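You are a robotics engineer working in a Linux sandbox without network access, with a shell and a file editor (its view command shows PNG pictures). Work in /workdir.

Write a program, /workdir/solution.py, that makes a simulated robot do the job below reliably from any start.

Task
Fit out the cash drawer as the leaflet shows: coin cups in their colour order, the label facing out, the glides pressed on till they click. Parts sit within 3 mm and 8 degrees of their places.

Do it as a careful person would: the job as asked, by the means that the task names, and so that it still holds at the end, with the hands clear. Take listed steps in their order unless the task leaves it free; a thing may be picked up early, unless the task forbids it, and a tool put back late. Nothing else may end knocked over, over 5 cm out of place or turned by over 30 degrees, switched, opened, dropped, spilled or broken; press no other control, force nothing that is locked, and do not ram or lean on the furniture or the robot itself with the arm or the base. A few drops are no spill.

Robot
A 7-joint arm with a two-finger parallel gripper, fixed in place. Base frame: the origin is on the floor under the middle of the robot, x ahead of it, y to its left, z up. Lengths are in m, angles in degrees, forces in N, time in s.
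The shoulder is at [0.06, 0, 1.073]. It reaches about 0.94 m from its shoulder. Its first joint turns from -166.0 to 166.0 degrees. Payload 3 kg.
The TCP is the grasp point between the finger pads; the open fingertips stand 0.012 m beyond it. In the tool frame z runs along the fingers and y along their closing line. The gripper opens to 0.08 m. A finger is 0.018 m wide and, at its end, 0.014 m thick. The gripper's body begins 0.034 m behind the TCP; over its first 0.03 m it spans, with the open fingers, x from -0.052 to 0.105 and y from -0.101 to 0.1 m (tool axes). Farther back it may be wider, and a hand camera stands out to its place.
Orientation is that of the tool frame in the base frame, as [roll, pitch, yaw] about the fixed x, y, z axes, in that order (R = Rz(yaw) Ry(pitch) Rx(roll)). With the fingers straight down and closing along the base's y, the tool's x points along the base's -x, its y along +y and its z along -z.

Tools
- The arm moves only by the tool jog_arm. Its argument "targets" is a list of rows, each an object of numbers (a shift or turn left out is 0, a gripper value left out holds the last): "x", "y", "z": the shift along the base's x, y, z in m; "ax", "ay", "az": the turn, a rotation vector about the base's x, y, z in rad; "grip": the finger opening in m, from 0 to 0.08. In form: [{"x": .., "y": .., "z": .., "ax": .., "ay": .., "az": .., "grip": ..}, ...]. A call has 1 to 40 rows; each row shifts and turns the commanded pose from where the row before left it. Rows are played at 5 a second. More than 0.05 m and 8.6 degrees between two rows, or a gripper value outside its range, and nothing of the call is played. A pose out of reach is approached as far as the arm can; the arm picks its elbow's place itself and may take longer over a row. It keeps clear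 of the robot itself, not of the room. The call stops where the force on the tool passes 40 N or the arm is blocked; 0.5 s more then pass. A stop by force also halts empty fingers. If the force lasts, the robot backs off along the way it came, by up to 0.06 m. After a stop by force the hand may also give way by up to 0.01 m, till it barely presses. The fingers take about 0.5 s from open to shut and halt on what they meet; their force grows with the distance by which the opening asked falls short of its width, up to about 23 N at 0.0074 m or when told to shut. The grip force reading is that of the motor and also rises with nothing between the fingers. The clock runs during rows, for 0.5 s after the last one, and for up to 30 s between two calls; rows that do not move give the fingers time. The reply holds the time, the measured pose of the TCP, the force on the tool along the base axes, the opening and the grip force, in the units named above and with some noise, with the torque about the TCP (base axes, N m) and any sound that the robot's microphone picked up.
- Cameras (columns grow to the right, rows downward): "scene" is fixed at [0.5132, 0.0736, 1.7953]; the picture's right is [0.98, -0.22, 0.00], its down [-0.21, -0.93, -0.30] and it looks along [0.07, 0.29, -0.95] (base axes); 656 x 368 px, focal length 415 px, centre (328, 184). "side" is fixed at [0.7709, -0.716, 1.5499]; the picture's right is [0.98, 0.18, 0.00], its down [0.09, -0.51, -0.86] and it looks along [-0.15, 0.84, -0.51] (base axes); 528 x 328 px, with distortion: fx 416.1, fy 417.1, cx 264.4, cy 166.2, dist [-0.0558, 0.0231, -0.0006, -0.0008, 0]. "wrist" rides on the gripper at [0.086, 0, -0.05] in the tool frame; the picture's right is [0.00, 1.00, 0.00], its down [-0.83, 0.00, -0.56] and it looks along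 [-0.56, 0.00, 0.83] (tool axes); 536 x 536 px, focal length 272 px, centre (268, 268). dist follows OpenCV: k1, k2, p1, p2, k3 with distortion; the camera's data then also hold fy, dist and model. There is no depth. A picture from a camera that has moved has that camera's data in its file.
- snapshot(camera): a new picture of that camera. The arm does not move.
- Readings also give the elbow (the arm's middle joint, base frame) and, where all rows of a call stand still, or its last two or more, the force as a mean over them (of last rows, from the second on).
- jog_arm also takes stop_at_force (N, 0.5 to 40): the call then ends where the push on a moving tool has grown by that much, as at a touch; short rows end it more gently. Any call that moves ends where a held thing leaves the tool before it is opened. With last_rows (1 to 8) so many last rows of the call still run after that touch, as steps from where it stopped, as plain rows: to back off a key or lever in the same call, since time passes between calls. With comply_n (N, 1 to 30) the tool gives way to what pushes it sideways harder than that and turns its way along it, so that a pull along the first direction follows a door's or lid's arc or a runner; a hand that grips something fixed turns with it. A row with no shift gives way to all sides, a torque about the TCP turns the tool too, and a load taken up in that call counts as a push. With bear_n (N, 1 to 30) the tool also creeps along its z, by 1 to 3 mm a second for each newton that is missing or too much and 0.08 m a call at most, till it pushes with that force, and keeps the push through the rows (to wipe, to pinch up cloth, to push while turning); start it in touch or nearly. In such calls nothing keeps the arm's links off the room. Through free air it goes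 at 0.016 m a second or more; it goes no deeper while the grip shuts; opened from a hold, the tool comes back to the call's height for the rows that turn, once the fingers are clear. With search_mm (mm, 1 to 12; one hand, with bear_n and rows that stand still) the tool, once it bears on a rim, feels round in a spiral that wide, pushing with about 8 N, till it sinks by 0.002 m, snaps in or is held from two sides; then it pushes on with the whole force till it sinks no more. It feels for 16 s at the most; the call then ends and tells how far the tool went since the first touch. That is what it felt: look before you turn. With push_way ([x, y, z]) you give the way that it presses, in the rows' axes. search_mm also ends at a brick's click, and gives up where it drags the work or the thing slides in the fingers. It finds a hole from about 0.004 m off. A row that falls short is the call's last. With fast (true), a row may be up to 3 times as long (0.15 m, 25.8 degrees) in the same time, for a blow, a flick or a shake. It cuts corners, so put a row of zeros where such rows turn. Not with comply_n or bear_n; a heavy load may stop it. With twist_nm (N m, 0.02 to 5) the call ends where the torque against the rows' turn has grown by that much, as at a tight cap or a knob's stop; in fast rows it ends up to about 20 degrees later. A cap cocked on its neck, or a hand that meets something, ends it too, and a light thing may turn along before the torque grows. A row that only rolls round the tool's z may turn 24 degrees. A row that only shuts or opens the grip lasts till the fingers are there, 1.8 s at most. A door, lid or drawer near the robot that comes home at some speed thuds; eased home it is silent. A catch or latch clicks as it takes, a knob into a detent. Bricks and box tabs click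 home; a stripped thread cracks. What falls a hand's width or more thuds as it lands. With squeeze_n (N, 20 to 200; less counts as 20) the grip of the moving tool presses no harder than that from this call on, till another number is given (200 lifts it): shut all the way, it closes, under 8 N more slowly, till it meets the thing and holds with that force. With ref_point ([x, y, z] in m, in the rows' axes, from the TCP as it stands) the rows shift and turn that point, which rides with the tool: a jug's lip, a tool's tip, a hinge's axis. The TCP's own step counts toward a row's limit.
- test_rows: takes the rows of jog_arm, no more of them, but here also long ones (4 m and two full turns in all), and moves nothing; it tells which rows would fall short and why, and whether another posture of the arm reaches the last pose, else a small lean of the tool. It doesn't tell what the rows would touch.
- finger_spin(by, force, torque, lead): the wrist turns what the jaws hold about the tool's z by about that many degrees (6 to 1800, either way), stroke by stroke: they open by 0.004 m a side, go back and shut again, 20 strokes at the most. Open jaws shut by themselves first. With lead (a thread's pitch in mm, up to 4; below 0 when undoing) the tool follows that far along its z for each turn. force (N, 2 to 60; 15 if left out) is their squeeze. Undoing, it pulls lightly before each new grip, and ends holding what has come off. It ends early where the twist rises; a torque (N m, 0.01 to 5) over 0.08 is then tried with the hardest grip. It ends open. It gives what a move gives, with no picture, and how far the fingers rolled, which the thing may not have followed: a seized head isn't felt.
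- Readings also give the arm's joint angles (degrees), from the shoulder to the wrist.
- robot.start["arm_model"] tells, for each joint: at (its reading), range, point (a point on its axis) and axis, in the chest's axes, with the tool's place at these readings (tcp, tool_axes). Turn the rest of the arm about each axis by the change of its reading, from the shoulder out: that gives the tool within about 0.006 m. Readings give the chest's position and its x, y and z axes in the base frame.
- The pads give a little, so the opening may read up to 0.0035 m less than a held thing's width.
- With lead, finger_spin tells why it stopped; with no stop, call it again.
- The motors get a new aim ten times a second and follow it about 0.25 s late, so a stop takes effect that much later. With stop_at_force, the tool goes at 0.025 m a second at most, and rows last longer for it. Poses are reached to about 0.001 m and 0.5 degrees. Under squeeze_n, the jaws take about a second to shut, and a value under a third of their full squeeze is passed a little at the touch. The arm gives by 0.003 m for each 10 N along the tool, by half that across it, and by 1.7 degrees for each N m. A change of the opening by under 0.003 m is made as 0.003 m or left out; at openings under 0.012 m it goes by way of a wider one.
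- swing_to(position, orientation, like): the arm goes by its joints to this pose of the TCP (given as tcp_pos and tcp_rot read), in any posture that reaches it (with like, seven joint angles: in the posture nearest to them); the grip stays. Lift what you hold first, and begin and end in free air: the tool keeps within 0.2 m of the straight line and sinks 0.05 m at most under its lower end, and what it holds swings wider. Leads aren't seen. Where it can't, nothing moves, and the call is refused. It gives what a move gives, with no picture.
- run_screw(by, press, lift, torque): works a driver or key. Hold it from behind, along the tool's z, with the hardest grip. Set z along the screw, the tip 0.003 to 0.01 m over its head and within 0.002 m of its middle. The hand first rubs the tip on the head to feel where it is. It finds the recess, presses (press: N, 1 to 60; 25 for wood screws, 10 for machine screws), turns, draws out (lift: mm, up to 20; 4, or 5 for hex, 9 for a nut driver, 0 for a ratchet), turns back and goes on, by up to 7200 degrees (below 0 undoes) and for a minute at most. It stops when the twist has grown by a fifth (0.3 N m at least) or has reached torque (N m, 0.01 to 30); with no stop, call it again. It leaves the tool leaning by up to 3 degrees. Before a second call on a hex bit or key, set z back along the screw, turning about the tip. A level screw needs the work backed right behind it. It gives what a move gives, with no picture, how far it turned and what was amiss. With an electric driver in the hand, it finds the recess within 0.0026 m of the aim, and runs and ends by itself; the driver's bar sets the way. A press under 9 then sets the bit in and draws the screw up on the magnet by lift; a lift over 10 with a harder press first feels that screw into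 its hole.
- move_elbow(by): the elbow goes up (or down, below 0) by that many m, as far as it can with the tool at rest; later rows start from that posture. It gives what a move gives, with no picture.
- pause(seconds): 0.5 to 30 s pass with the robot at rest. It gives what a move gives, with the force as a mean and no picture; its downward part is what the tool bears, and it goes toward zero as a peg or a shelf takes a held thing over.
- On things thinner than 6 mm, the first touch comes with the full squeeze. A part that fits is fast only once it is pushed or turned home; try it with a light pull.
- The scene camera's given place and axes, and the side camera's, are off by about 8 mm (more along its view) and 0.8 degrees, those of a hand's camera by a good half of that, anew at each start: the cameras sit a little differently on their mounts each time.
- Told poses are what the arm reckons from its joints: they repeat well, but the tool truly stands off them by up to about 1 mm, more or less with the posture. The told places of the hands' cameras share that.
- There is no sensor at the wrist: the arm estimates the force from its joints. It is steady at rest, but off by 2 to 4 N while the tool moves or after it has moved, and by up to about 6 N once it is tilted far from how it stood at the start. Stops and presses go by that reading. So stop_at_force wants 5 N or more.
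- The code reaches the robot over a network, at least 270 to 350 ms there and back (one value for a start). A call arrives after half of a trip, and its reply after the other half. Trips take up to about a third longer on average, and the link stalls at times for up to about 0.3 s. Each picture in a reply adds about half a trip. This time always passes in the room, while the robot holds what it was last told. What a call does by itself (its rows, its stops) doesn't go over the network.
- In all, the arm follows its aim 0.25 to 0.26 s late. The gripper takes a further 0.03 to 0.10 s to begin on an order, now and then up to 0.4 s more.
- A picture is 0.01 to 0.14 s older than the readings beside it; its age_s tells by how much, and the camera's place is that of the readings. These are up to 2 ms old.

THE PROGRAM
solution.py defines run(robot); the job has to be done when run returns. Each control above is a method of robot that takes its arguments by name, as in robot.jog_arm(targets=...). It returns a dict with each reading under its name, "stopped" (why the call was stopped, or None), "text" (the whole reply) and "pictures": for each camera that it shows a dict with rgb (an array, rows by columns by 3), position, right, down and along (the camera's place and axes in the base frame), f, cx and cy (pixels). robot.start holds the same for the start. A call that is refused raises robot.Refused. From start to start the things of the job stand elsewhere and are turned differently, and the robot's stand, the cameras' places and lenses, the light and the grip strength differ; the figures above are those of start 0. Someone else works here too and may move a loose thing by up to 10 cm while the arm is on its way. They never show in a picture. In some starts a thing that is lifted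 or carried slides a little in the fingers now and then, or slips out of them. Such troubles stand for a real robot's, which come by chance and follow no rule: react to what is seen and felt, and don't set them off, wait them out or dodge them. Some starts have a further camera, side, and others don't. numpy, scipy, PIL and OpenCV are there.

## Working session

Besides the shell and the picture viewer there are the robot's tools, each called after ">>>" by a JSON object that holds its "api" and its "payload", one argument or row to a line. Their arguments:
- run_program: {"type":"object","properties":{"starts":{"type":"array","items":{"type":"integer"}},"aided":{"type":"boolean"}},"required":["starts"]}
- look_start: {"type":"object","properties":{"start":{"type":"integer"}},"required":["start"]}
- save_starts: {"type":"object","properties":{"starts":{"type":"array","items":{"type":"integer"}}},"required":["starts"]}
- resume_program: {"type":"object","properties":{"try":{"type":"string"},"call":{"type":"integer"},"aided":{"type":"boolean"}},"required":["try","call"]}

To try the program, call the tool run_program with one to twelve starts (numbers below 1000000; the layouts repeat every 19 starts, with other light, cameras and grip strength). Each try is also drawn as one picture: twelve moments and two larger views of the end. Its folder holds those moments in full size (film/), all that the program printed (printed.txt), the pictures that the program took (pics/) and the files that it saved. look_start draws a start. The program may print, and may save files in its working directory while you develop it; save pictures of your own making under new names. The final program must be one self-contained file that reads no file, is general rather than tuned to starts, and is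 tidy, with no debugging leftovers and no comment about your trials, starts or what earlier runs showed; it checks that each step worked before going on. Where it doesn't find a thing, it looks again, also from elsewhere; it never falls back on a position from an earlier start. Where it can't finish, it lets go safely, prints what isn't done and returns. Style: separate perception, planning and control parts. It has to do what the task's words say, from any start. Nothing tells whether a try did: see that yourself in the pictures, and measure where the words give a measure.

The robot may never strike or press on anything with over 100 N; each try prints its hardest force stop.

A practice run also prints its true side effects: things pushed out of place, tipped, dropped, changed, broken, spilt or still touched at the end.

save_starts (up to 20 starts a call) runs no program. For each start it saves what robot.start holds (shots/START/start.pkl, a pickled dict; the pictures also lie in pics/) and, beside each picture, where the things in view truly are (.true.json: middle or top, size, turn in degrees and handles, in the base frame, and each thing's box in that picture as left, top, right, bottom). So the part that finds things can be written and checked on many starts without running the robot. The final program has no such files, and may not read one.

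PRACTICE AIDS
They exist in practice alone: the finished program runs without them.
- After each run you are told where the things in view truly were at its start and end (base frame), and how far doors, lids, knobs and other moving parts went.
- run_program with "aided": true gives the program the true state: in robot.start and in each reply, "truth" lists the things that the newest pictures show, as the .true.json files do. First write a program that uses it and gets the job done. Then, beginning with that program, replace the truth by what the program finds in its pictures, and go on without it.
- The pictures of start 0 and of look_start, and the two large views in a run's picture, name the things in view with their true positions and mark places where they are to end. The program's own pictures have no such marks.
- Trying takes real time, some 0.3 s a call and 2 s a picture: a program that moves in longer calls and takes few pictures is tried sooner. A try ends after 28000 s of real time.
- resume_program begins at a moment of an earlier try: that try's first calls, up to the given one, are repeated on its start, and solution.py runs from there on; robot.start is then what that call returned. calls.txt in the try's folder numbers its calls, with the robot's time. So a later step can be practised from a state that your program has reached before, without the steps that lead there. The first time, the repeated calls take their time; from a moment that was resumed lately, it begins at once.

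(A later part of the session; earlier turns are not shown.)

```bash
cd /workdir; cat src/75_hand.py src/80_job.py
```

```text
# ----------------------------------------------------------------------------
# Control: taking, carrying, fitting and pressing a part
# ----------------------------------------------------------------------------

TOUCH = 8.0
CLEAR, HOVER = 40.0, 55.0

# How a part is offered to its place, round by round: the gap at which it is lined up, and the sidesteps tried.
OFFERS = [(2, [(0, 0)]),
          (5, [(0, 0), (0.8, 0), (-0.8, 0), (0, 0.7), (0, -0.7)]),
          (9, [(0, 0), (0.8, 0.7), (-0.8, 0.7), (0.8, -0.7), (-0.8, -0.7), (1.6, 0), (-1.6, 0), (0, 1.4), (0, -1.4)])]


class Hand:
    """The arm among the things on the bench, with the part that it holds."""

    def __init__(self, arm, planner):
        self.arm, self.planner, self.bench = arm, planner, planner.bench
        self.part = self.held = self.width = None

    def travel(self, goal):
        body = hand_points(round(self.arm.opening))
        if self.part:
            kind = self.part.kind
            box = grid(*np.linspace(kind.corners.min(0), kind.corners.max(0), 8).T)
            body = np.vstack([body, apply(self.held, box) + kind.slide * Z])
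        for _ in range(3):
            arrived = self.arm.follow(self.planner.route(self.arm.tool, goal, body, self.part))
            if self.arm.stopped:
                break
            self.arm.raise_elbow(45 if arrived else 0)
            if arrived:
                return
        raise Setback("the arm was stopped on its way")

    def rise(self, by, length=8):
        return self.arm.move(shifted(self.arm.tool, by * Z), length)

    def sink(self, by):
        return self.arm.move(shifted(self.arm.tool, -max(by, 0.0) * Z), 1.5, stop_at_force=TOUCH)

    def approach(self, goal, heights):
        """Comes down to these heights over the goal, one after the other; False at a touch."""
        for height in heights:
            stage = shifted(goal, height * Z)
            if not self.arm.steer(stage, np.clip((self.arm.tool[2, 3] - stage[2, 3]) / 4, 1.0, 5.0), stop_at_force=TOUCH):
                return False
        return True

    def line_up(self, goal, within):
        """Backs off and comes in again till the tool stands right at the goal; False at a touch."""
        arm, away = self.arm, self.bench.drawer[:3, :3] @ (3, -1.5, 4)
        for _ in range(8):
            error = change(arm.tool, goal)
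            if np.linalg.norm(error[:2]) < within and abs(error[3:]).max() < 0.45:
                break
            aim = moved(arm.tool, error * 0.5)
            if not arm.follow([shifted(aim, away), shifted(aim, away), aim], stop_at_force=TOUCH):
                return False
        return True

    def picture(self):
        return self.arm.picture().mounted(self.bench.mount)

    def look(self, *view):
        self.arm.raise_elbow(20)
        self.travel(self.planner.viewpoint(*view))
        self.arm.grip(80)
        return self.picture()

    def sight(self, part, grip):
        """Hovers over a part and measures it; tells whether it stands about as was thought."""
        kind = part.kind
        before = part.stance @ grip
        self.travel(shifted(before, HOVER * Z) @ pose(57 * X * (kind is LONG_DIVIDER)))
        self.arm.grip(opening_for(kind.width))
        if not self.bench.refit(part, self.picture()):
            raise Setback(f"the {kind.name} is not where it was")
        return abs(change(before, part.stance @ grip)).max() < 5

    def grasps(self):
        return max(0.35 * self.width, self.width - 4) < self.arm.opening < 1.06 * self.width + 2

    def take(self, part, grip, width):
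        arm, kind, goal = self.arm, part.kind, part.stance @ grip
        part.handled, self.width = True, width
        if not self.approach(goal, (26, 16, 6, 0)):
            self.rise(1.5)
            if arm.tool[2, 3] > goal[2, 3] + 6:
                self.bench.blocked.append(goal)
                raise Setback(f"the fingers met something over the {kind.name}")
        arm.grip(0)
        if not self.grasps():
            arm.grip(opening_for(width))
            self.bench.blocked.append(goal)
            raise Setback(f"the fingers missed the {kind.name}")
        miss = change(np.eye(4), inverse(arm.tool) @ part.pose @ grip)
        self.part, self.held = part, offset(miss * (1, 0, 1, 0, 1, 0)) @ inverse(grip)
        if part.home is None or not self.bench.in_drawer(part):
            part.home = part.pose
        if not self.rise(20, 4):
            raise Setback(f"the {kind.name} did not come up")

    def holding(self):
        if self.part and not self.grasps():
            self.part = None
        return self.part is not None

    def height(self):
        """The height of the held part's foot in the drawer's frame."""
        return (self.arm.tool @ self.held)[2, 3] - self.bench.drawer[2, 3]

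    def confirm_hold(self):
        name = self.part.kind.name
        if not self.holding():
            raise Setback(f"the {name} slipped out")

    def measure(self):
        """Looks at the held part and the drawer together; gives the drawer's pose."""
        part, picture = self.part, self.picture()
        self.confirm_hold()
        if not part.kind.is_long:
            self.held = self.bench.in_hand(part, picture, self.held)
        part.pose = picture.tool @ self.held
        return self.bench.drawer_in(picture)

    def offer(self, goal, gap, lead, lowest):
        """Lines the held part up at a height over a pose, and lowers it till it touches or is down to lowest."""
        level, back = goal[2, 3] - self.bench.drawer[2, 3], inverse(self.held)
        x, y, _, turn = lead[0] if lead else (0, 0, 0, 0)
        way = [goal @ pose((x, y, z - level), (0, turn, 0)) @ back for x, y, z, turn in [(x, y, gap, turn), *lead]]
        if self.approach(way[0], (5, 0)) and self.line_up(way[0], self.part.kind.play):
            stages = zip([self.arm.tool] + way[1:], way[1:])
            self.arm.follow([T for a, b in stages for T in steps(a, b, 1.0, 1.5)], stop_at_force=1.5 * TOUCH)
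            self.sink(self.height() - lowest)

    def lower(self, place, mouth, entered, lowest=0.0, lead=()):
        """Lowers the held part toward a place in the drawer's frame, and tries round it till its foot is below entered.

        A divider's slide in the fingers can't be seen; it shows in that it ends twice at one height far below the mouth.
        """
        kind, lowest, ends = self.part.kind, max(lowest, place[2, 3] - 1.5), []
        for gap, sidesteps in OFFERS:
            self.travel(self.bench.drawer @ shifted(place, (max(RIM, mouth) + 18 - place[2, 3]) * Z) @ inverse(self.held))
            drawer = self.measure()
            for x, y in sidesteps:
                self.offer(drawer @ shifted(place, (x, y, 0)), mouth + gap, lead, lowest)
                if self.height() > entered and gap > 5 and x == y == 0 and not kind.is_plate:
                    self.arm.feel(3.0, 10)
                    self.sink(self.height() - lowest)
                self.confirm_hold()
                end, aside = self.height(), np.linalg.norm((self.arm.tool @ self.held - drawer @ place)[:2, 3])
                again = kind.is_long and end < mouth - 26 and any(abs(end - other) < 0.8 for other in ends)
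                if aside < 4.5 and (end < entered or again):
                    return
                ends.append(end)
                self.rise(mouth + gap + 7 - end, 3)
        raise Setback(f"the {kind.name} does not go in")

    def insert(self, place):
        """Puts the held part into its place in the drawer and lets go."""
        kind = self.part.kind
        self.lower(place, kind.mouth, kind.entered, kind.lowest, kind.lead)
        self.release(self.bench.drawer @ place)

    def set_down(self, spot):
        """Stands the held part on a board, or in its slot there, and lets go."""
        place = inverse(self.bench.drawer) @ spot
        self.lower(place, place[2, 3] + SLOT_DEPTH, place[2, 3] + 9)
        self.release(spot)

    def stand_up(self, part, grip, width, tool):
        """Takes a fallen part, turns it about upright with this pose of the tool and sets it down."""
        self.travel(shifted(part.pose @ grip, HOVER * Z))
        self.arm.grip(opening_for(width))
        self.take(part, grip, width)
        self.travel(shifted(tool, 20 * Z))
        self.confirm_hold()
        self.let_down(23)

    def let_down(self, depth):
        """Lowers the held part till it touches, by this much at most, and lets go."""
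        if not self.sink(depth):
            self.rise(2)
        self.arm.grip(self.arm.opening + 4)
        self.arm.rest(1.0)
        self.release(self.arm.tool @ self.held)

    def drag(self, tool, way):
        """Sets the shut fingers on a part with this pose of the tool, and draws it along the way."""
        self.travel(shifted(tool, HOVER * Z))
        self.arm.grip(0)
        if self.approach(tool, (26, 10)) and not self.sink(18):
            self.arm.move(shifted(self.arm.tool, way), 2, bear_n=TOUCH)
        self.rise(CLEAR)

    def release(self, at):
        self.arm.grip(opening_for(self.width))
        self.part.pose, self.part = at, None
        self.rise(CLEAR)

    def press(self, part, force):
        """Presses on a part with the fingertips; gives how far it then stands above its place, and how far they slid."""
        arm, tool = self.arm, self.planner.press_pose(part, self.arm.tool)
        arm.grip(50 if part.kind is PULL else 0)
        arm.move(shifted(tool, (arm.tool[2, 3] - tool[2, 3]) * Z), 8)
        if self.approach(tool, (14,)):
            arm.steer(shifted(tool, -(force / 2 + 4) * Z), 1.2, stop_at_force=force)
        else:
            arm.move(shifted(arm.tool, (tool[2, 3] - 6 - arm.tool[2, 3]) * Z), 1.2, stop_at_force=force)
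        error = change(tool, arm.tool)
        self.rise(25)
        return error[2] - 0.8, np.linalg.norm(error[:2])

    def withdraw(self):
        """Puts back what it holds, and comes up clear of everything."""
        if self.holding():
            try:
                if tilt_of(self.part.home) > 10 or self.part.fallen:
                    raise Setback("the part has no place to go back to")
                self.set_down(self.part.home)
            except Setback:
                if self.holding():
                    self.let_down(self.height())
        self.rise(max(0.0, self.bench.drawer[2, 3] + SKYLINE + 30 - self.arm.tool[2, 3]))
# ----------------------------------------------------------------------------
# Control: the steps of the job
# ----------------------------------------------------------------------------

# A view is the point looked at, the heading, the distance and the lean, in the drawer's frame.
OVERVIEW = ((0, -20, 30), 90, 300, 0)
SURVEY = [(AHEAD, ((0, -150, 30), 90, 200, 0)), (None, ((150, -40, 30), 10, 230, 0)),
          (RIGHT, ((300, -50, 20), 10, 270, -15)), (RIGHT, ((290, -60, 20), 90, 280, -15)),
          (LEAFLET, ((90, 170, 100), 90, 240, 25)),
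          (LEFT, ((-290, -60, 20), 90, 280, -15)), (LEFT, ((-300, -50, 20), 180, 280, -15)),
          (None, ((-140, -40, 30), 180, 230, 15)), (AHEAD, ((0, -130, 30), 270, 200, -15))]


class Job:
    def __init__(self, robot):
        self.arm, self.reach = Arm(robot), Reach(robot.start)
        self.cameras = list(robot.start["pictures"])
        self.bench = Bench(self.arm.picture())
        self.planner = Planner(self.reach, self.bench)
        self.hand = Hand(self.arm, self.planner)
        self.order = None

    def find_drawer(self):
        """Spots the drawer with all cameras, from several stands of the arm if need be, and confirms it from near."""
        arm, reach = self.arm, self.reach
        ahead = reach.bearing(arm.tool[:3, 3])
        for turn in (0, -45, 45, 0, -90, 90):
            for guess in spot_drawer([arm.picture(camera) for camera in self.cameras], reach.shoulder)[:2]:
                self.bench.drawer = guess
                picture = self.hand.look(*OVERVIEW)
                sight = catch_drawer(picture, guess, 42)
                if sight:
                    return picture, *sight
            stand = reach.posture(hand_pose(apply(upright(*reach.shoulder, ahead + turn), (330, 0, 90)), ahead + turn))
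            arm.move(shifted(arm.tool, max(0.0, stand[2] - arm.tool[2, 3]) * Z), 40)
            arm.follow(self.planner.sweep(reach.posture(arm.tool), stand, 40))
        raise Setback("the drawer was not found")

    def survey(self):
        """Looks at the drawer from all round to measure it and the camera; finds the parts and reads the leaflet."""
        bench, sights = self.bench, [self.find_drawer()]
        overview, seen, _ = sights[0]
        guess, pictures = upright(*seen[:3, 3], yaw_of(seen)), collections.defaultdict(list, {AHEAD: [overview]})
        for subject, view in SURVEY:
            bench.mount, bench.drawer = calibrate(sights, guess)
            picture = self.hand.look(*view)
            pictures[subject].append(picture)
            sight = catch_drawer(picture, bench.drawer, 15)
            if sight:
                sights.append((picture, *sight))
        bench.mount, bench.drawer = calibrate(sights, guess)
        for picture in itertools.chain(*pictures.values()):
            picture.mounted(bench.mount)
        bench.balance(overview)
        for kind in KINDS:
            bench.search(kind, pictures[kind.store], kind.store)
        self.order = read_cup_order(pictures[LEAFLET][0], bench.drawer, bench.white)

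    def read_leaflet(self):
        """Looks at the leaflet from other sides till the cups' order is clear."""
        for x, distance in ((130, 170), (0, 200), (-120, 190), (60, 300)):
            if self.order is None:
                picture = self.hand.look((x, 160, 80), 90, distance, 25)
                self.order = read_cup_order(picture, self.bench.drawer, self.bench.white)
        if self.order is None:
            raise Setback("the cups' order could not be read")

    def views(self, point, distance, count):
        """Pictures of a point of the drawer's frame from several sides."""
        headings = (90, 10, 200) if point[0] > 0 else (90, 180, 340)
        return [self.hand.look(point, heading, distance, -15) for heading in headings[:count]]

    def look_round(self, kind, x, y):
        """Brings what is known of the parts round a place up to date; fallen ones of the kind are looked at from near."""
        bench, upset = self.bench, kind in self.bench.upset
        region = (x - 220, min(x + 220, RIGHT[1]), max(y - 220, RIGHT[2]), y + 220)
        pictures = self.views((x, y, 20), 280, 2 + upset)
        bench.forget_moved(pictures)
        for other in KINDS:
            if other is not kind and bench.missing(other):
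                bench.search(other, pictures, region)
        for paint, point in bench.traces(kind, pictures, region) if upset else ():
            with contextlib.suppress(Setback):
                if not bench.missing(kind) or bench.identify(kind, self.views(apply(inverse(bench.drawer), point), 190, 3), paint, point):
                    break
        if bench.missing(kind):
            bench.search(kind, pictures, region)

    def find(self, kind, colour):
        """A spare part of a kind; missing ones are looked for under the hand, on their board and then all round."""
        bench = self.bench
        here, home = apply(inverse(bench.drawer), self.arm.tool[:3, 3])[:2], np.reshape(kind.store, (2, 2)).mean(1)
        around = sorted(grid((-300, 0, 300), (-150, 40)), key=lambda spot: np.linalg.norm(spot - here))
        for looks, spot in enumerate([here, home, *around]):
            if bench.spare(kind, colour) and (looks > 1 or not bench.missing(kind)):
                break
            if looks > 1:
                bench.upset.add(kind)
            with contextlib.suppress(Setback):
                self.look_round(kind, *spot)
        if not bench.spare(kind, colour):
            raise Setback(f"no {kind.name} was found")
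        return min(bench.spare(kind, colour), key=lambda part: (bench.troubles(part) - 2.5 * bench.in_drawer(part), part.fallen,
                                                                np.linalg.norm(part.pose[:3, 3] - self.reach.shoulder)))

    def fetch(self, part, place):
        """Takes a part so that it can be put in the place, by way of a stopover if need be; gives the place as turned."""
        for _ in range(5):
            goal = self.bench.drawer @ place
            hold = self.planner.hold(part, part.pose, goal)
            grip, target = hold or self.planner.stopover(part, goal)
            if self.hand.sight(part, grip):
                self.hand.take(part, grip, part.kind.width)
                if hold:
                    return inverse(self.bench.drawer) @ target
                self.hand.set_down(target)
        raise Setback(f"the {part.kind.name} could not be taken")

    def secure(self, part, place, clicks):
        """Presses a part home or looks how it stands; tells whether it is in its place."""
        hand, kind = self.hand, part.kind
        if not kind.push:
            hand.rise(HOVER - CLEAR)
            picture = hand.picture()
            if not self.bench.refit(part, picture):
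                return False
            error = change(self.bench.drawer_in(picture) @ place, part.pose)
            return np.linalg.norm(error[:2]) < 3 and abs(error[2]) < 2.5 and np.linalg.norm(error[3:]) < 6
        for force in (kind.push, kind.push + 7.5, kind.push + 15):
            proud, slide = hand.press(part, force)
            if -2.5 < proud < 1.8 and (kind is not GLIDE or self.arm.clicks > clicks):
                return True
            if not -2.5 < proud < 14 or slide > 4:
                return False
        return abs(proud) < 0.7

    def attempt(self, part, place):
        """Brings a part a step on: out of a tight spot, onto its foot, or into its place."""
        try:
            if part.fallen:
                self.hand.stand_up(part, *self.planner.righting(part))
            else:
                place, clicks = self.fetch(part, place), self.arm.clicks
                self.hand.insert(place)
                part.fitted = bool(self.secure(part, place, clicks))
                return
        except NoRoom:
            self.hand.drag(*self.planner.tug(part))
        self.bench.doubt(part)

    def fit(self, kind, place, colour):
        """Fits one part, and starts over if that goes wrong."""
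        trouble = f"the {kind.name} does not sit in its place"
        for _ in range(12):
            part = self.find(kind, colour)
            try:
                self.attempt(part, place)
            except Setback as setback:
                trouble = str(setback)
                self.hand.withdraw()
                self.bench.doubt(part)
            if part.fitted:
                return
        raise Setback(trouble)

    def run(self):
        self.survey()
        self.read_leaflet()
        for kind in KINDS:
            for i, place in enumerate(kind.places):
                self.fit(kind, place, self.order[i] if kind is CUP else None)
        self.hand.travel(self.planner.viewpoint(*OVERVIEW))

    def give_up(self):
        if self.bench.drawer is not None:
            self.hand.withdraw()

    def undone(self):
        counts = {kind: len(kind.places) - sum(p.kind is kind and p.fitted for p in self.bench.parts) for kind in KINDS}
        return ", ".join(f"{count} {kind.name}{'s' if count > 1 else ''}" for kind, count in counts.items() if count)


def run(robot):
    job = Job(robot)
    try:
        job.run()
    except (Setback, robot.Refused) as trouble:
        print(f"Stopped: {trouble}.")
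        with contextlib.suppress(robot.Refused):
            job.give_up()
    print(f"Not fitted: {job.undone()}." if job.undone() else "The drawer is fitted out.")
```

```bash
cd /workdir; cat src/50_bench.py src/48_plates.py src/70_arm.py
```

```text
# ----------------------------------------------------------------------------
# Perception: the parts on the bench and in the hand
# ----------------------------------------------------------------------------

@dataclasses.dataclass(eq=False)
class Part:
    kind: Kind
    pose: np.ndarray
    colour: str = None
    handled: bool = False
    fitted: bool = False
    astray: bool = False       # a plate that was found out of its slot
    home: np.ndarray = None    # where it can be put back

    @property
    def fallen(self):
        return self.astray or tilt_of(self.pose) > 3 + 3 * self.kind.sag

    @property
    def stance(self):
        """The pose that a grip on it refers to."""
        return self.pose if self.fallen else levelled(self.pose, self.kind.grip)


class Bench:
    """What is known of the drawer, the parts and the hand camera."""

    def __init__(self, picture):
        self.lens = inverse(picture.tool) @ picture.told
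        self.mount, self.white = np.eye(4), np.ones(3)
        self.drawer = None
        self.parts = []
        self.misses = []
        self.blocked = []
        self.mirages = []
        self.upset = set()

    def things(self, but=None):
        return [(DRAWER, self.drawer), (LEAFLET, self.drawer)] + [(p.kind.shape, p.pose) for p in self.parts if p is not but]

    def solids(self, but=None):
        """The corners, in the drawer's frame, of the solids of the drawer and the parts."""
        return [apply(inverse(self.drawer) @ T, corners) for shape, T in self.things(but) if shape is not LEAFLET
                for corners in shape.corners]

    def spare(self, kind, colour=None):
        return [p for p in self.parts if p.kind is kind and not p.fitted and colour in (None, p.colour)]

    def missing(self, kind):
        return len(kind.places) - sum(p.kind is kind for p in self.parts)

    def in_drawer(self, part):
        return (abs(apply(inverse(self.drawer), part.pose[:3, 3])[:2]) < (165, 135)).all()

    def doubt(self, part):
        """Forgets a part, and notes that it gave trouble where it seemed to be."""
        if part.handled:
            self.upset.add(part.kind)
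        self.misses.append(part)
        self.parts.remove(part)

    def troubles(self, part):
        return sum(p.kind is part.kind and p.fallen == part.fallen and np.linalg.norm((p.pose - part.pose)[:3, 3]) < 8
                   for p in self.misses)

    def balance(self, picture):
        """Takes the drawer's grey as white."""
        grey = np.median(surface_colours([picture], self.drawer, grid(span(60, 10), [-111], [RIM])), 0)
        self.white = grey / grey.mean()

    def search(self, kind, pictures, region):
        """Adds the standing parts of a kind that are in a region of the drawer's frame and not known yet."""
        yaws = np.arange(0, 180 if kind.is_plate else kind.period or 1, 1.0 if kind.is_long else 4.0)
        prior = (3, 3, 3, kind.sag / 3, 0, 4 * bool(kind.period))
        apart, others, found = (200, 10) if kind.is_long else (14, 14), self.things(), []
        for evidence, T in sweep(pictures, kind.shape, self.drawer, region, kind.levels, yaws, 2.0, 1.3,
                                 self.missing(kind) + 4, others, apart):
            if evidence < (0.09 if kind.paints else 0.11) * len(pictures):
                break
            starts = [T @ about(kind.grip, (*aside, kind.sag, 0, 0)) for aside in (0 * X, *circle(3, 0, 4))]
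            T, fit = max((settle(pictures, kind.shape, start, prior, others, pivot=kind.grip) for start in starts),
                         key=lambda settled: settled[1].merit)
            part = Part(kind, self.squared(kind, T, pictures))
            if self.troubles(part) < 3:
                found.append((fit.support + 0.3 * evidence - 0.05 * self.troubles(part), part, fit))
        for _, part, fit in sorted(found, key=lambda candidate: -candidate[0]):
            if self.missing(kind) and self.believable(part, pictures, fit):
                self.parts.append(part)

    def forget_moved(self, pictures):
        """Forgets the loose parts that the pictures should show and don't."""
        for part in [p for p in self.parts if not p.fitted and p.kind.is_loose]:
            others = self.things(part)
            if all(picture.shows(apply(part.pose, part.kind.corners), others).mean() > 0.7 for picture in pictures):
                _, fit = settle(pictures, part.kind.shape, part.pose, (1, 1, 0.5, 0, 0, 1), others)
                if not self.believable(part, pictures, fit, part):
                    self.parts.remove(part)

    def paint_maps(self, pictures, paint):
        alike = {"brass": ("brass", "yellow"), "white": ("white", None)}.get(paint, ("brass", paint))
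        known = [(LEAFLET, self.drawer)] + [(p.kind.shape, p.pose) for p in self.parts if p.colour in alike]
        return [paint_map(picture, paint, self.white, known) for picture in pictures]

    def traces(self, kind, pictures, region):
        """(colour, point) wherever a region shows a colour that a missing part of the kind has; new ones first."""
        def letdowns(trace):
            return sum(other is kind and np.linalg.norm(point - trace[1]) < 20 for other, point in self.mirages)

        paints = [paint for paint in kind.paints if kind is not CUP or all(p.colour != paint for p in self.parts)]
        found = [(paint, point) for paint in paints
                 for point in traces(pictures, self.paint_maps(pictures, paint), self.drawer, region, self.things())]
        return [trace for trace in sorted(found, key=letdowns) if letdowns(trace) < 3][:4]

    def identify(self, kind, pictures, paint, trace):
        """Adds the part of a kind that lies at a trace; tells whether there is one."""
        maps, (x, y, _) = self.paint_maps(pictures, paint), apply(inverse(self.drawer), trace)
        seeds = traces(pictures, maps, self.drawer, (x - 50, x + 50, y - 50, y + 50), self.things())
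        for seed in sorted(seeds, key=lambda point: np.linalg.norm(point - trace))[:1]:
            T, fit = find_lying(pictures, maps, kind, seed, self.things())
            part = Part(kind, T, paint)
            if not part.fallen:
                part.pose = self.grounded(kind, T)
            clear = fit.support > 0.75 and fit.count > 75 or kind is WEIGHT and fit.support > 0.67 and fit.count > 280
            if clear and self.rests(part) and self.believable(part, pictures, fit):
                self.parts.append(part)
                return True
        self.mirages.append((kind, trace))
        return False

    def search_plates(self, kind, pictures):
        """Adds a plate of a kind that lies anyhow in the pictures; tells whether there is one."""
        ground = cv2.erode(height_map([*self.solids(), *GROUND.corners], 0), np.ones((3, 3)))

        def in_the_open(points):
            local = apply(inverse(self.drawer), points)
            return (local[..., 2] > ground[cells(local)] - 4) & (local[..., 1] < 135 + 200 * (abs(local[..., 0]) > 220))

        edges = straight_edges(pictures, self.drawer[2, 3], 12 + 0.15 * kind.size[0], kind.size[0] + 6)
        tried, found = [], []
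        for score, T in sorted((lay_on_edge(pictures, kind, *edge, in_the_open) for edge in edges), key=lambda guess: -guess[0]):
            middle = apply(T, kind.middle)
            if len(tried) < 25 and score > 0.3 and all(np.linalg.norm(middle - other) > 3 for other in tried):
                tried.append(middle)
                T, fit = settle(pictures, kind.sheet, T, (3, 3, 3, 5, 2, 2), self.things(), (6, 4, 2.5, 2), kind.middle)
                if fit.support > 0.7 and fit.count > kind.size[0] + 40 and self.is_plate(Part(kind, T), pictures):
                    found.append((fit.support - 0.05 * self.troubles(Part(kind, T, astray=True)), T))
        for _, T in sorted(found, key=lambda candidate: -candidate[0])[:1]:
            T = right_way_round(pictures, kind, T, (self.drawer @ kind.places[0])[:3, 0], self.things())
            self.parts.append(Part(kind, T, astray=True))
        return bool(found)

    def is_plate(self, part, pictures):
        """Whether an outline has a pale face within it that is neither part of something else nor cuts through it."""
        face = apply(part.pose, part.kind.middle + grid(span(0.4, 0.05), [0], span(0.3, 0.3)) * part.kind.size)
        room = np.array([min(shape.distance(apply(inverse(T), [point])) for shape, T in self.things()) for point in face])
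        colours = surface_colours(pictures, np.eye(4), face, self.things()) / self.white
        return (np.median(room) > 2.5 and min(room.min(), GROUND.distance(apply(inverse(self.drawer), face))) > -1.5
                and len(colours) > 30 and painted(colours, "pale").mean() > 0.6 and self.rests(part))

    def rests(self, part):
        """Whether a part has something under it."""
        points = apply(part.pose, part.kind.samples)
        return points[:, 2].min() < self.drawer[2, 3] + max(LOOSE) + 4 or any(
            shape.distance(apply(inverse(T), points - 2 * Z)) < 2 for shape, T in self.things() if shape is not LEAFLET)

    def grounded(self, kind, T):
        """Stands a part on a known level if it is near one."""
        rise = min((self.drawer[2, 3] + level - T[2, 3] for level in kind.levels), key=abs)
        return shifted(T, rise * Z) if abs(rise) < 2.5 and not kind.sag else T

    def squared(self, kind, T, pictures):
        """Tells a part's front from its back, and finds a divider's ends."""
        T, about_face = self.grounded(kind, T), upright(0, 0, 0, 180)
        if kind.is_plate and abs(wrap(yaw_of(T) - yaw_of(self.drawer @ kind.places[0]))) > 90:
            T = T @ about_face
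        if kind is LABEL and print_on(pictures, T @ about_face) > max(0.06, 2 * print_on(pictures, T)):
            T = T @ about_face
        if kind is LOCK:
            T = self.barrel_first(pictures, T, self.things())
        if kind.is_long:
            poses = np.array([T @ pose(along * X) for along in span(30, 0.5)])
            T = poses[sum(Sighting(p, kind.shape, T, self.things()).scores(poses, 0.8) for p in pictures).argmax()]
        return T

    def barrel_first(self, pictures, T, others):
        """A lock's pose, turned about if its barrel shows on the other side."""
        turned = T @ upright(0, 0, 0, 180)
        as_thought, behind = (barrel_tint(pictures, way, others, self.white) for way in (T, turned))
        return turned if behind < as_thought - 0.08 else T

    def believable(self, part, pictures, fit, known=None):
        """Whether a fit shows a part of that kind where nothing else is; notes its colour."""
        kind, others = part.kind, self.things(known)
        middle = apply(part.pose, [kind.middle])
        if fit.support < (0.68 if kind is GLIDE and kind in self.upset else 0.55) or fit.count < 20:
            return False
        if any(shape.distance(apply(inverse(T), middle)) < 3 for shape, T in others[known is not None:]):
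            return False
        if kind is GLIDE and (bore_is_on_top(pictures, part.pose, others) or not all(
                outshines_ground(picture, middle[0]) for picture in pictures if picture.shows(middle, others)[0])):
            return False
        colour = paint_of(pictures, kind, part.pose, others, self.white) if kind.paints else None
        if known and fit.support > 0.75:
            colour = colour or known.colour
        if kind.paints and (colour is None or part.colour not in (None, colour)):
            return False
        part.colour = colour
        return True

    def refit(self, part, picture):
        """Measures a part again from near; tells whether it is still there."""
        kind, others = part.kind, self.things(part)
        loose = kind.is_loose
        prior = (*[2.0 if loose else 0.7] * 2, 0.4, kind.sag / 3, 0, (2.0 if loose else 0.5) * bool(kind.period))
        guesses = [part.pose]
        if loose:
            yaws = span(24, 3) if kind.period else [0]
            guesses += [T for _, T in sweep([picture], kind.shape, part.pose, (-24, 24, -24, 24), [0], yaws, 1.5, 2.0, 2, others)]
        T, fit = max((settle([picture], kind.shape, T, prior, others, (6, 4, 2.5, 2), kind.grip) for T in guesses),
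                     key=lambda found: found[1].merit)
        if not self.believable(dataclasses.replace(part, pose=T), [picture], fit, part):
            return False
        if kind.is_plate:
            poses = np.array([T @ pose(along * X) for along in span(5, 0.1)])
            scores = Sighting(picture, plate_ends(*kind.size[::2]), T, others).scores(poses, 0.8)
            T = poses[scores.argmax()]
        part.pose = self.barrel_first([picture], T, others) if kind is LOCK else T
        return True

    def in_hand(self, part, picture, held):
        """The part's pose in the tool frame, from what it was before; it may have slid down and turned since."""
        kind = part.kind
        marks = plate_corners(*kind.size[::2]) if kind.is_plate else kind.shape
        turns = span(30, 1.5) if kind is WEIGHT else np.zeros(1)
        overlap = FINGERTIP - apply(held, kind.size[2] * Z)[2]
        most = 0.0
        for slide in np.arange(-1, max(overlap, 1), 0.5):
            T = shifted(picture.tool @ held, -slide * Z)
            poses = np.array([T @ upright(0, 0, 0, turn) for turn in turns])
            scores = Sighting(picture, marks, T).scores(poses, 1.0) + 0.04 * (slide <= 1) + 0.04 * (abs(turns) < 2)
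            if scores.max() > most:
                most, guess = scores.max(), inverse(picture.tool) @ poses[scores.argmax()] if slide > 1.5 else held

        def placement(x):
            return [picture.tool @ offset(x) @ guess]

        prior = (0.1, 0.15, 0.1) if kind.is_plate else (0.6, 0.15, 1.0)
        fit = fit_edges([(picture, kind.shape, ())], placement, (*prior, *kind.sway), reaches=(6, 4, 2.5, 2))
        return offset(fit.x) @ guess if fit.support > 0.4 else held

    def drawer_in(self, picture):
        """The drawer's pose as this very picture shows it, which cancels the arm's and the camera's errors."""
        T, fit = sight_drawer(picture, self.drawer, VIEW_ERROR, self.things()[2:])
        if fit.support < 0.7 and self.track_drawer(picture, fit.support + 0.2):
            T, fit = sight_drawer(picture, self.drawer, VIEW_ERROR, self.things()[2:])
        return T if fit.support > 0.4 else self.drawer

    def track_drawer(self, picture, least):
        """Tells whether the drawer has been pushed aside, and if so, follows it with what stands in it."""
        others = self.things()[2:]
        for _, T in sweep([picture], DRAWER, self.drawer, (-20, 20, -20, 20), [0], span(6, 1), 2, 2.0, 3, others):
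            T, fit = settle([picture], DRAWER, T, (3, 3, 0, 0, 0, 1), others)
            if fit.support > max(least, 0.6) and fit.count > 100:
                for part in filter(self.in_drawer, self.parts):
                    part.pose = T @ inverse(self.drawer) @ part.pose
                self.drawer = T
                return True
        return False
# ----------------------------------------------------------------------------
# Perception: plates that have fallen, by their straight edges
# ----------------------------------------------------------------------------

def contrast_along(pictures, points, runs):
    """How clearly the pictures, on average, show edges that pass through points in these directions."""
    total = 0.0
    for picture in pictures:
        pixels = picture.project(points)
        normals = unit((picture.project(points + 0.1 * runs) - pixels)[..., ::-1] * (1, -1))
        total = total + picture.contrast(pixels, normals, 0, 1.3)
    return total / len(pictures)


def straight_edges(pictures, table, shortest, longest):
    """The ends of the straight edges over the table, none too steep, on which the pictures agree."""
    heights, edges = table + grid(*[np.arange(0, 100, 2)] * 2)[..., None], []
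    for picture in pictures:
        for segment in cv2.createLineSegmentDetector().detect(picture.rgb[..., 0].copy())[0].reshape(-1, 2, 2):
            ends = picture.on_level(segment, heights)
            lengths, runs = np.linalg.norm(ends[:, 1] - ends[:, 0], axis=1), unit(ends[:, 1] - ends[:, 0])
            keep = (lengths > shortest) & (lengths < longest) & (abs(runs[:, 2]) < 0.5)
            if keep.any() and np.linalg.norm(segment[1] - segment[0]) > 0.7 * shortest:
                points = np.linspace(ends[keep, 0], ends[keep, 1], 12, axis=1)
                scores = contrast_along([p for p in pictures if p is not picture], points, runs[keep, None]).mean(1)
                if scores.max() > 0.3:
                    edges.append(ends[keep][scores.argmax()])
    return edges


def lay_on_edge(pictures, kind, a, b, in_the_open):
    """How well a plate shows that has the edge from a to b in one of its long sides, and its likeliest pose."""
    length, _, height = kind.size
    along, slides = unit(b - a), span((length - np.linalg.norm(b - a)) / 2 + 4, 2)
    frame, aside = pose((a + b) / 2), unit(np.cross(Z, along))
    frame[:3, :3] = np.c_[along, aside, np.cross(along, aside)]
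    poses = np.array([[frame @ pose(turn=(roll, 0, 0))] * len(slides) for roll in range(0, 360, 4)])
    poses[..., :3, 3] += slides[:, None] * along
    turns, poses = np.swapaxes(poses[..., :3, :3], -1, -2).reshape(-1, 3, 3), poses.reshape(-1, 4, 4)
    sides = grid(span(0.44, 0.11) * length, [0], (0, height)), grid((-length / 2, length / 2), [0], np.linspace(6, height - 6, 5))
    points, runs = np.vstack(sides) @ turns + poses[:, None, :3, 3], np.repeat([X, Z], list(map(len, sides)), 0) @ turns
    keep = in_the_open(points).all(1)
    scores = np.full(len(poses), 0.0)
    if keep.any():
        scores[keep] = contrast_along(pictures, points[keep], runs[keep]).mean(1)
    return scores.max(), poses[scores.argmax()]


def right_way_round(pictures, kind, T, ahead, others):
    """Of the four poses with this outline the one that the plate's marks suit; else with its x ahead and its top up."""
    def merit(U):
        seen = [Sighting(picture, kind.marks, U, others) for picture in pictures]
        marked = sum((view.scores(U[None], 0.7)[0] - 0.15) * len(view.points) / len(kind.marks.points) for view in seen)
        return marked + 0.04 * U[:3, 0] @ ahead + 0.04 * U[2, 2]

    return max((T @ about(kind.middle, (0, 0, 0, *turn)) for turn in (0 * X, *180 * np.eye(3))), key=merit)
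# ----------------------------------------------------------------------------
# Control: the arm
# ----------------------------------------------------------------------------

class Arm:
    """Moves the tool and keeps the newest readings."""

    def __init__(self, robot):
        self.robot, self.clicks = robot, 0
        self._read(robot.start)
        self.seat = apply(inverse(self.tool), 1000 * np.array(robot.start["pictures"]["wrist"]["position"]))

    def _read(self, reply):
        self.tool = pose(1000 * np.array(reply["tcp_pos"]))
        self.tool[:3, :3] = Rotation.from_euler("xyz", reply["tcp_rot"], degrees=True).as_matrix()
        self.opening = 1000 * reply["opening"]
        self.force = np.array(reply.get("mean force", reply["force"]))
        self.joints = reply["joint angles"]
        self.stopped = reply["stopped"]
        self.fell_short = "out of reach" in reply["text"]
        self.clicks += "heard:" in reply["text"] and any(sound in reply["text"].split("heard:")[1] for sound in ("snap", "click"))

    def follow(self, poses, **options):
        """Goes through the poses, one a row; tells whether it came to the end."""
        at = self.tool
        for first in range(0, len(poses), 40):
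            rows = []
            for T in poses[first:first + 40]:
                way, at = change(at, T), T
                rows.append(dict(zip(("x", "y", "z", "ax", "ay", "az"), map(float, np.r_[way[:3] / 1000, np.radians(way[3:])]))))
            self._read(self.robot.jog_arm(targets=rows, **options))
            if self.stopped or self.fell_short:
                return False
        return True

    def move(self, goal, length, **options):
        return self.follow(steps(self.tool, goal, length), **options)

    def steer(self, goal, length, **options):
        """Like move, but leaves the smallest errors alone, since the joints stick and then jump."""
        way, axes = change(self.tool, goal), np.array([unit(goal[:2, 3]), unit(goal[1::-1, 3] * (-1, 1))])
        aside = axes @ way[:2]
        way[:2] = aside * np.select([abs(aside) < 0.25, abs(aside) < 1.5], [0, 0.65], 1) @ axes
        way[3:] *= abs(way[3:]) > 0.3
        return self.move(moved(self.tool, way), length, **options)

    def grip(self, opening):
        if abs(opening - self.opening) > 1 or self.stopped:
            self._read(self.robot.jog_arm(targets=[{"grip": opening / 1000}]))

    def feel(self, width, force):
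        """Bears down and feels round for a hole."""
        self._read(self.robot.jog_arm(targets=[{"z": 0.0}] * 5, bear_n=force, search_mm=width, push_way=[0, 0, -1]))

    def rest(self, seconds=0.5):
        self._read(self.robot.pause(seconds=seconds))

    def raise_elbow(self, swing):
        """Brings the elbow back up if it has swung out by more than this."""
        if abs(self.joints[2]) > swing:
            self._read(self.robot.move_elbow(by=0.15))

    def picture(self, camera="wrist"):
        """A new picture; the hand camera's place is reckoned from the tool's, so that the two agree."""
        self.rest()
        data = self.robot.snapshot(camera=camera)["pictures"][camera]
        if camera != "wrist":
            return Picture(data)
        return Picture({**data, "position": apply(self.tool, self.seat) / 1000}, self.tool, self.opening)
```

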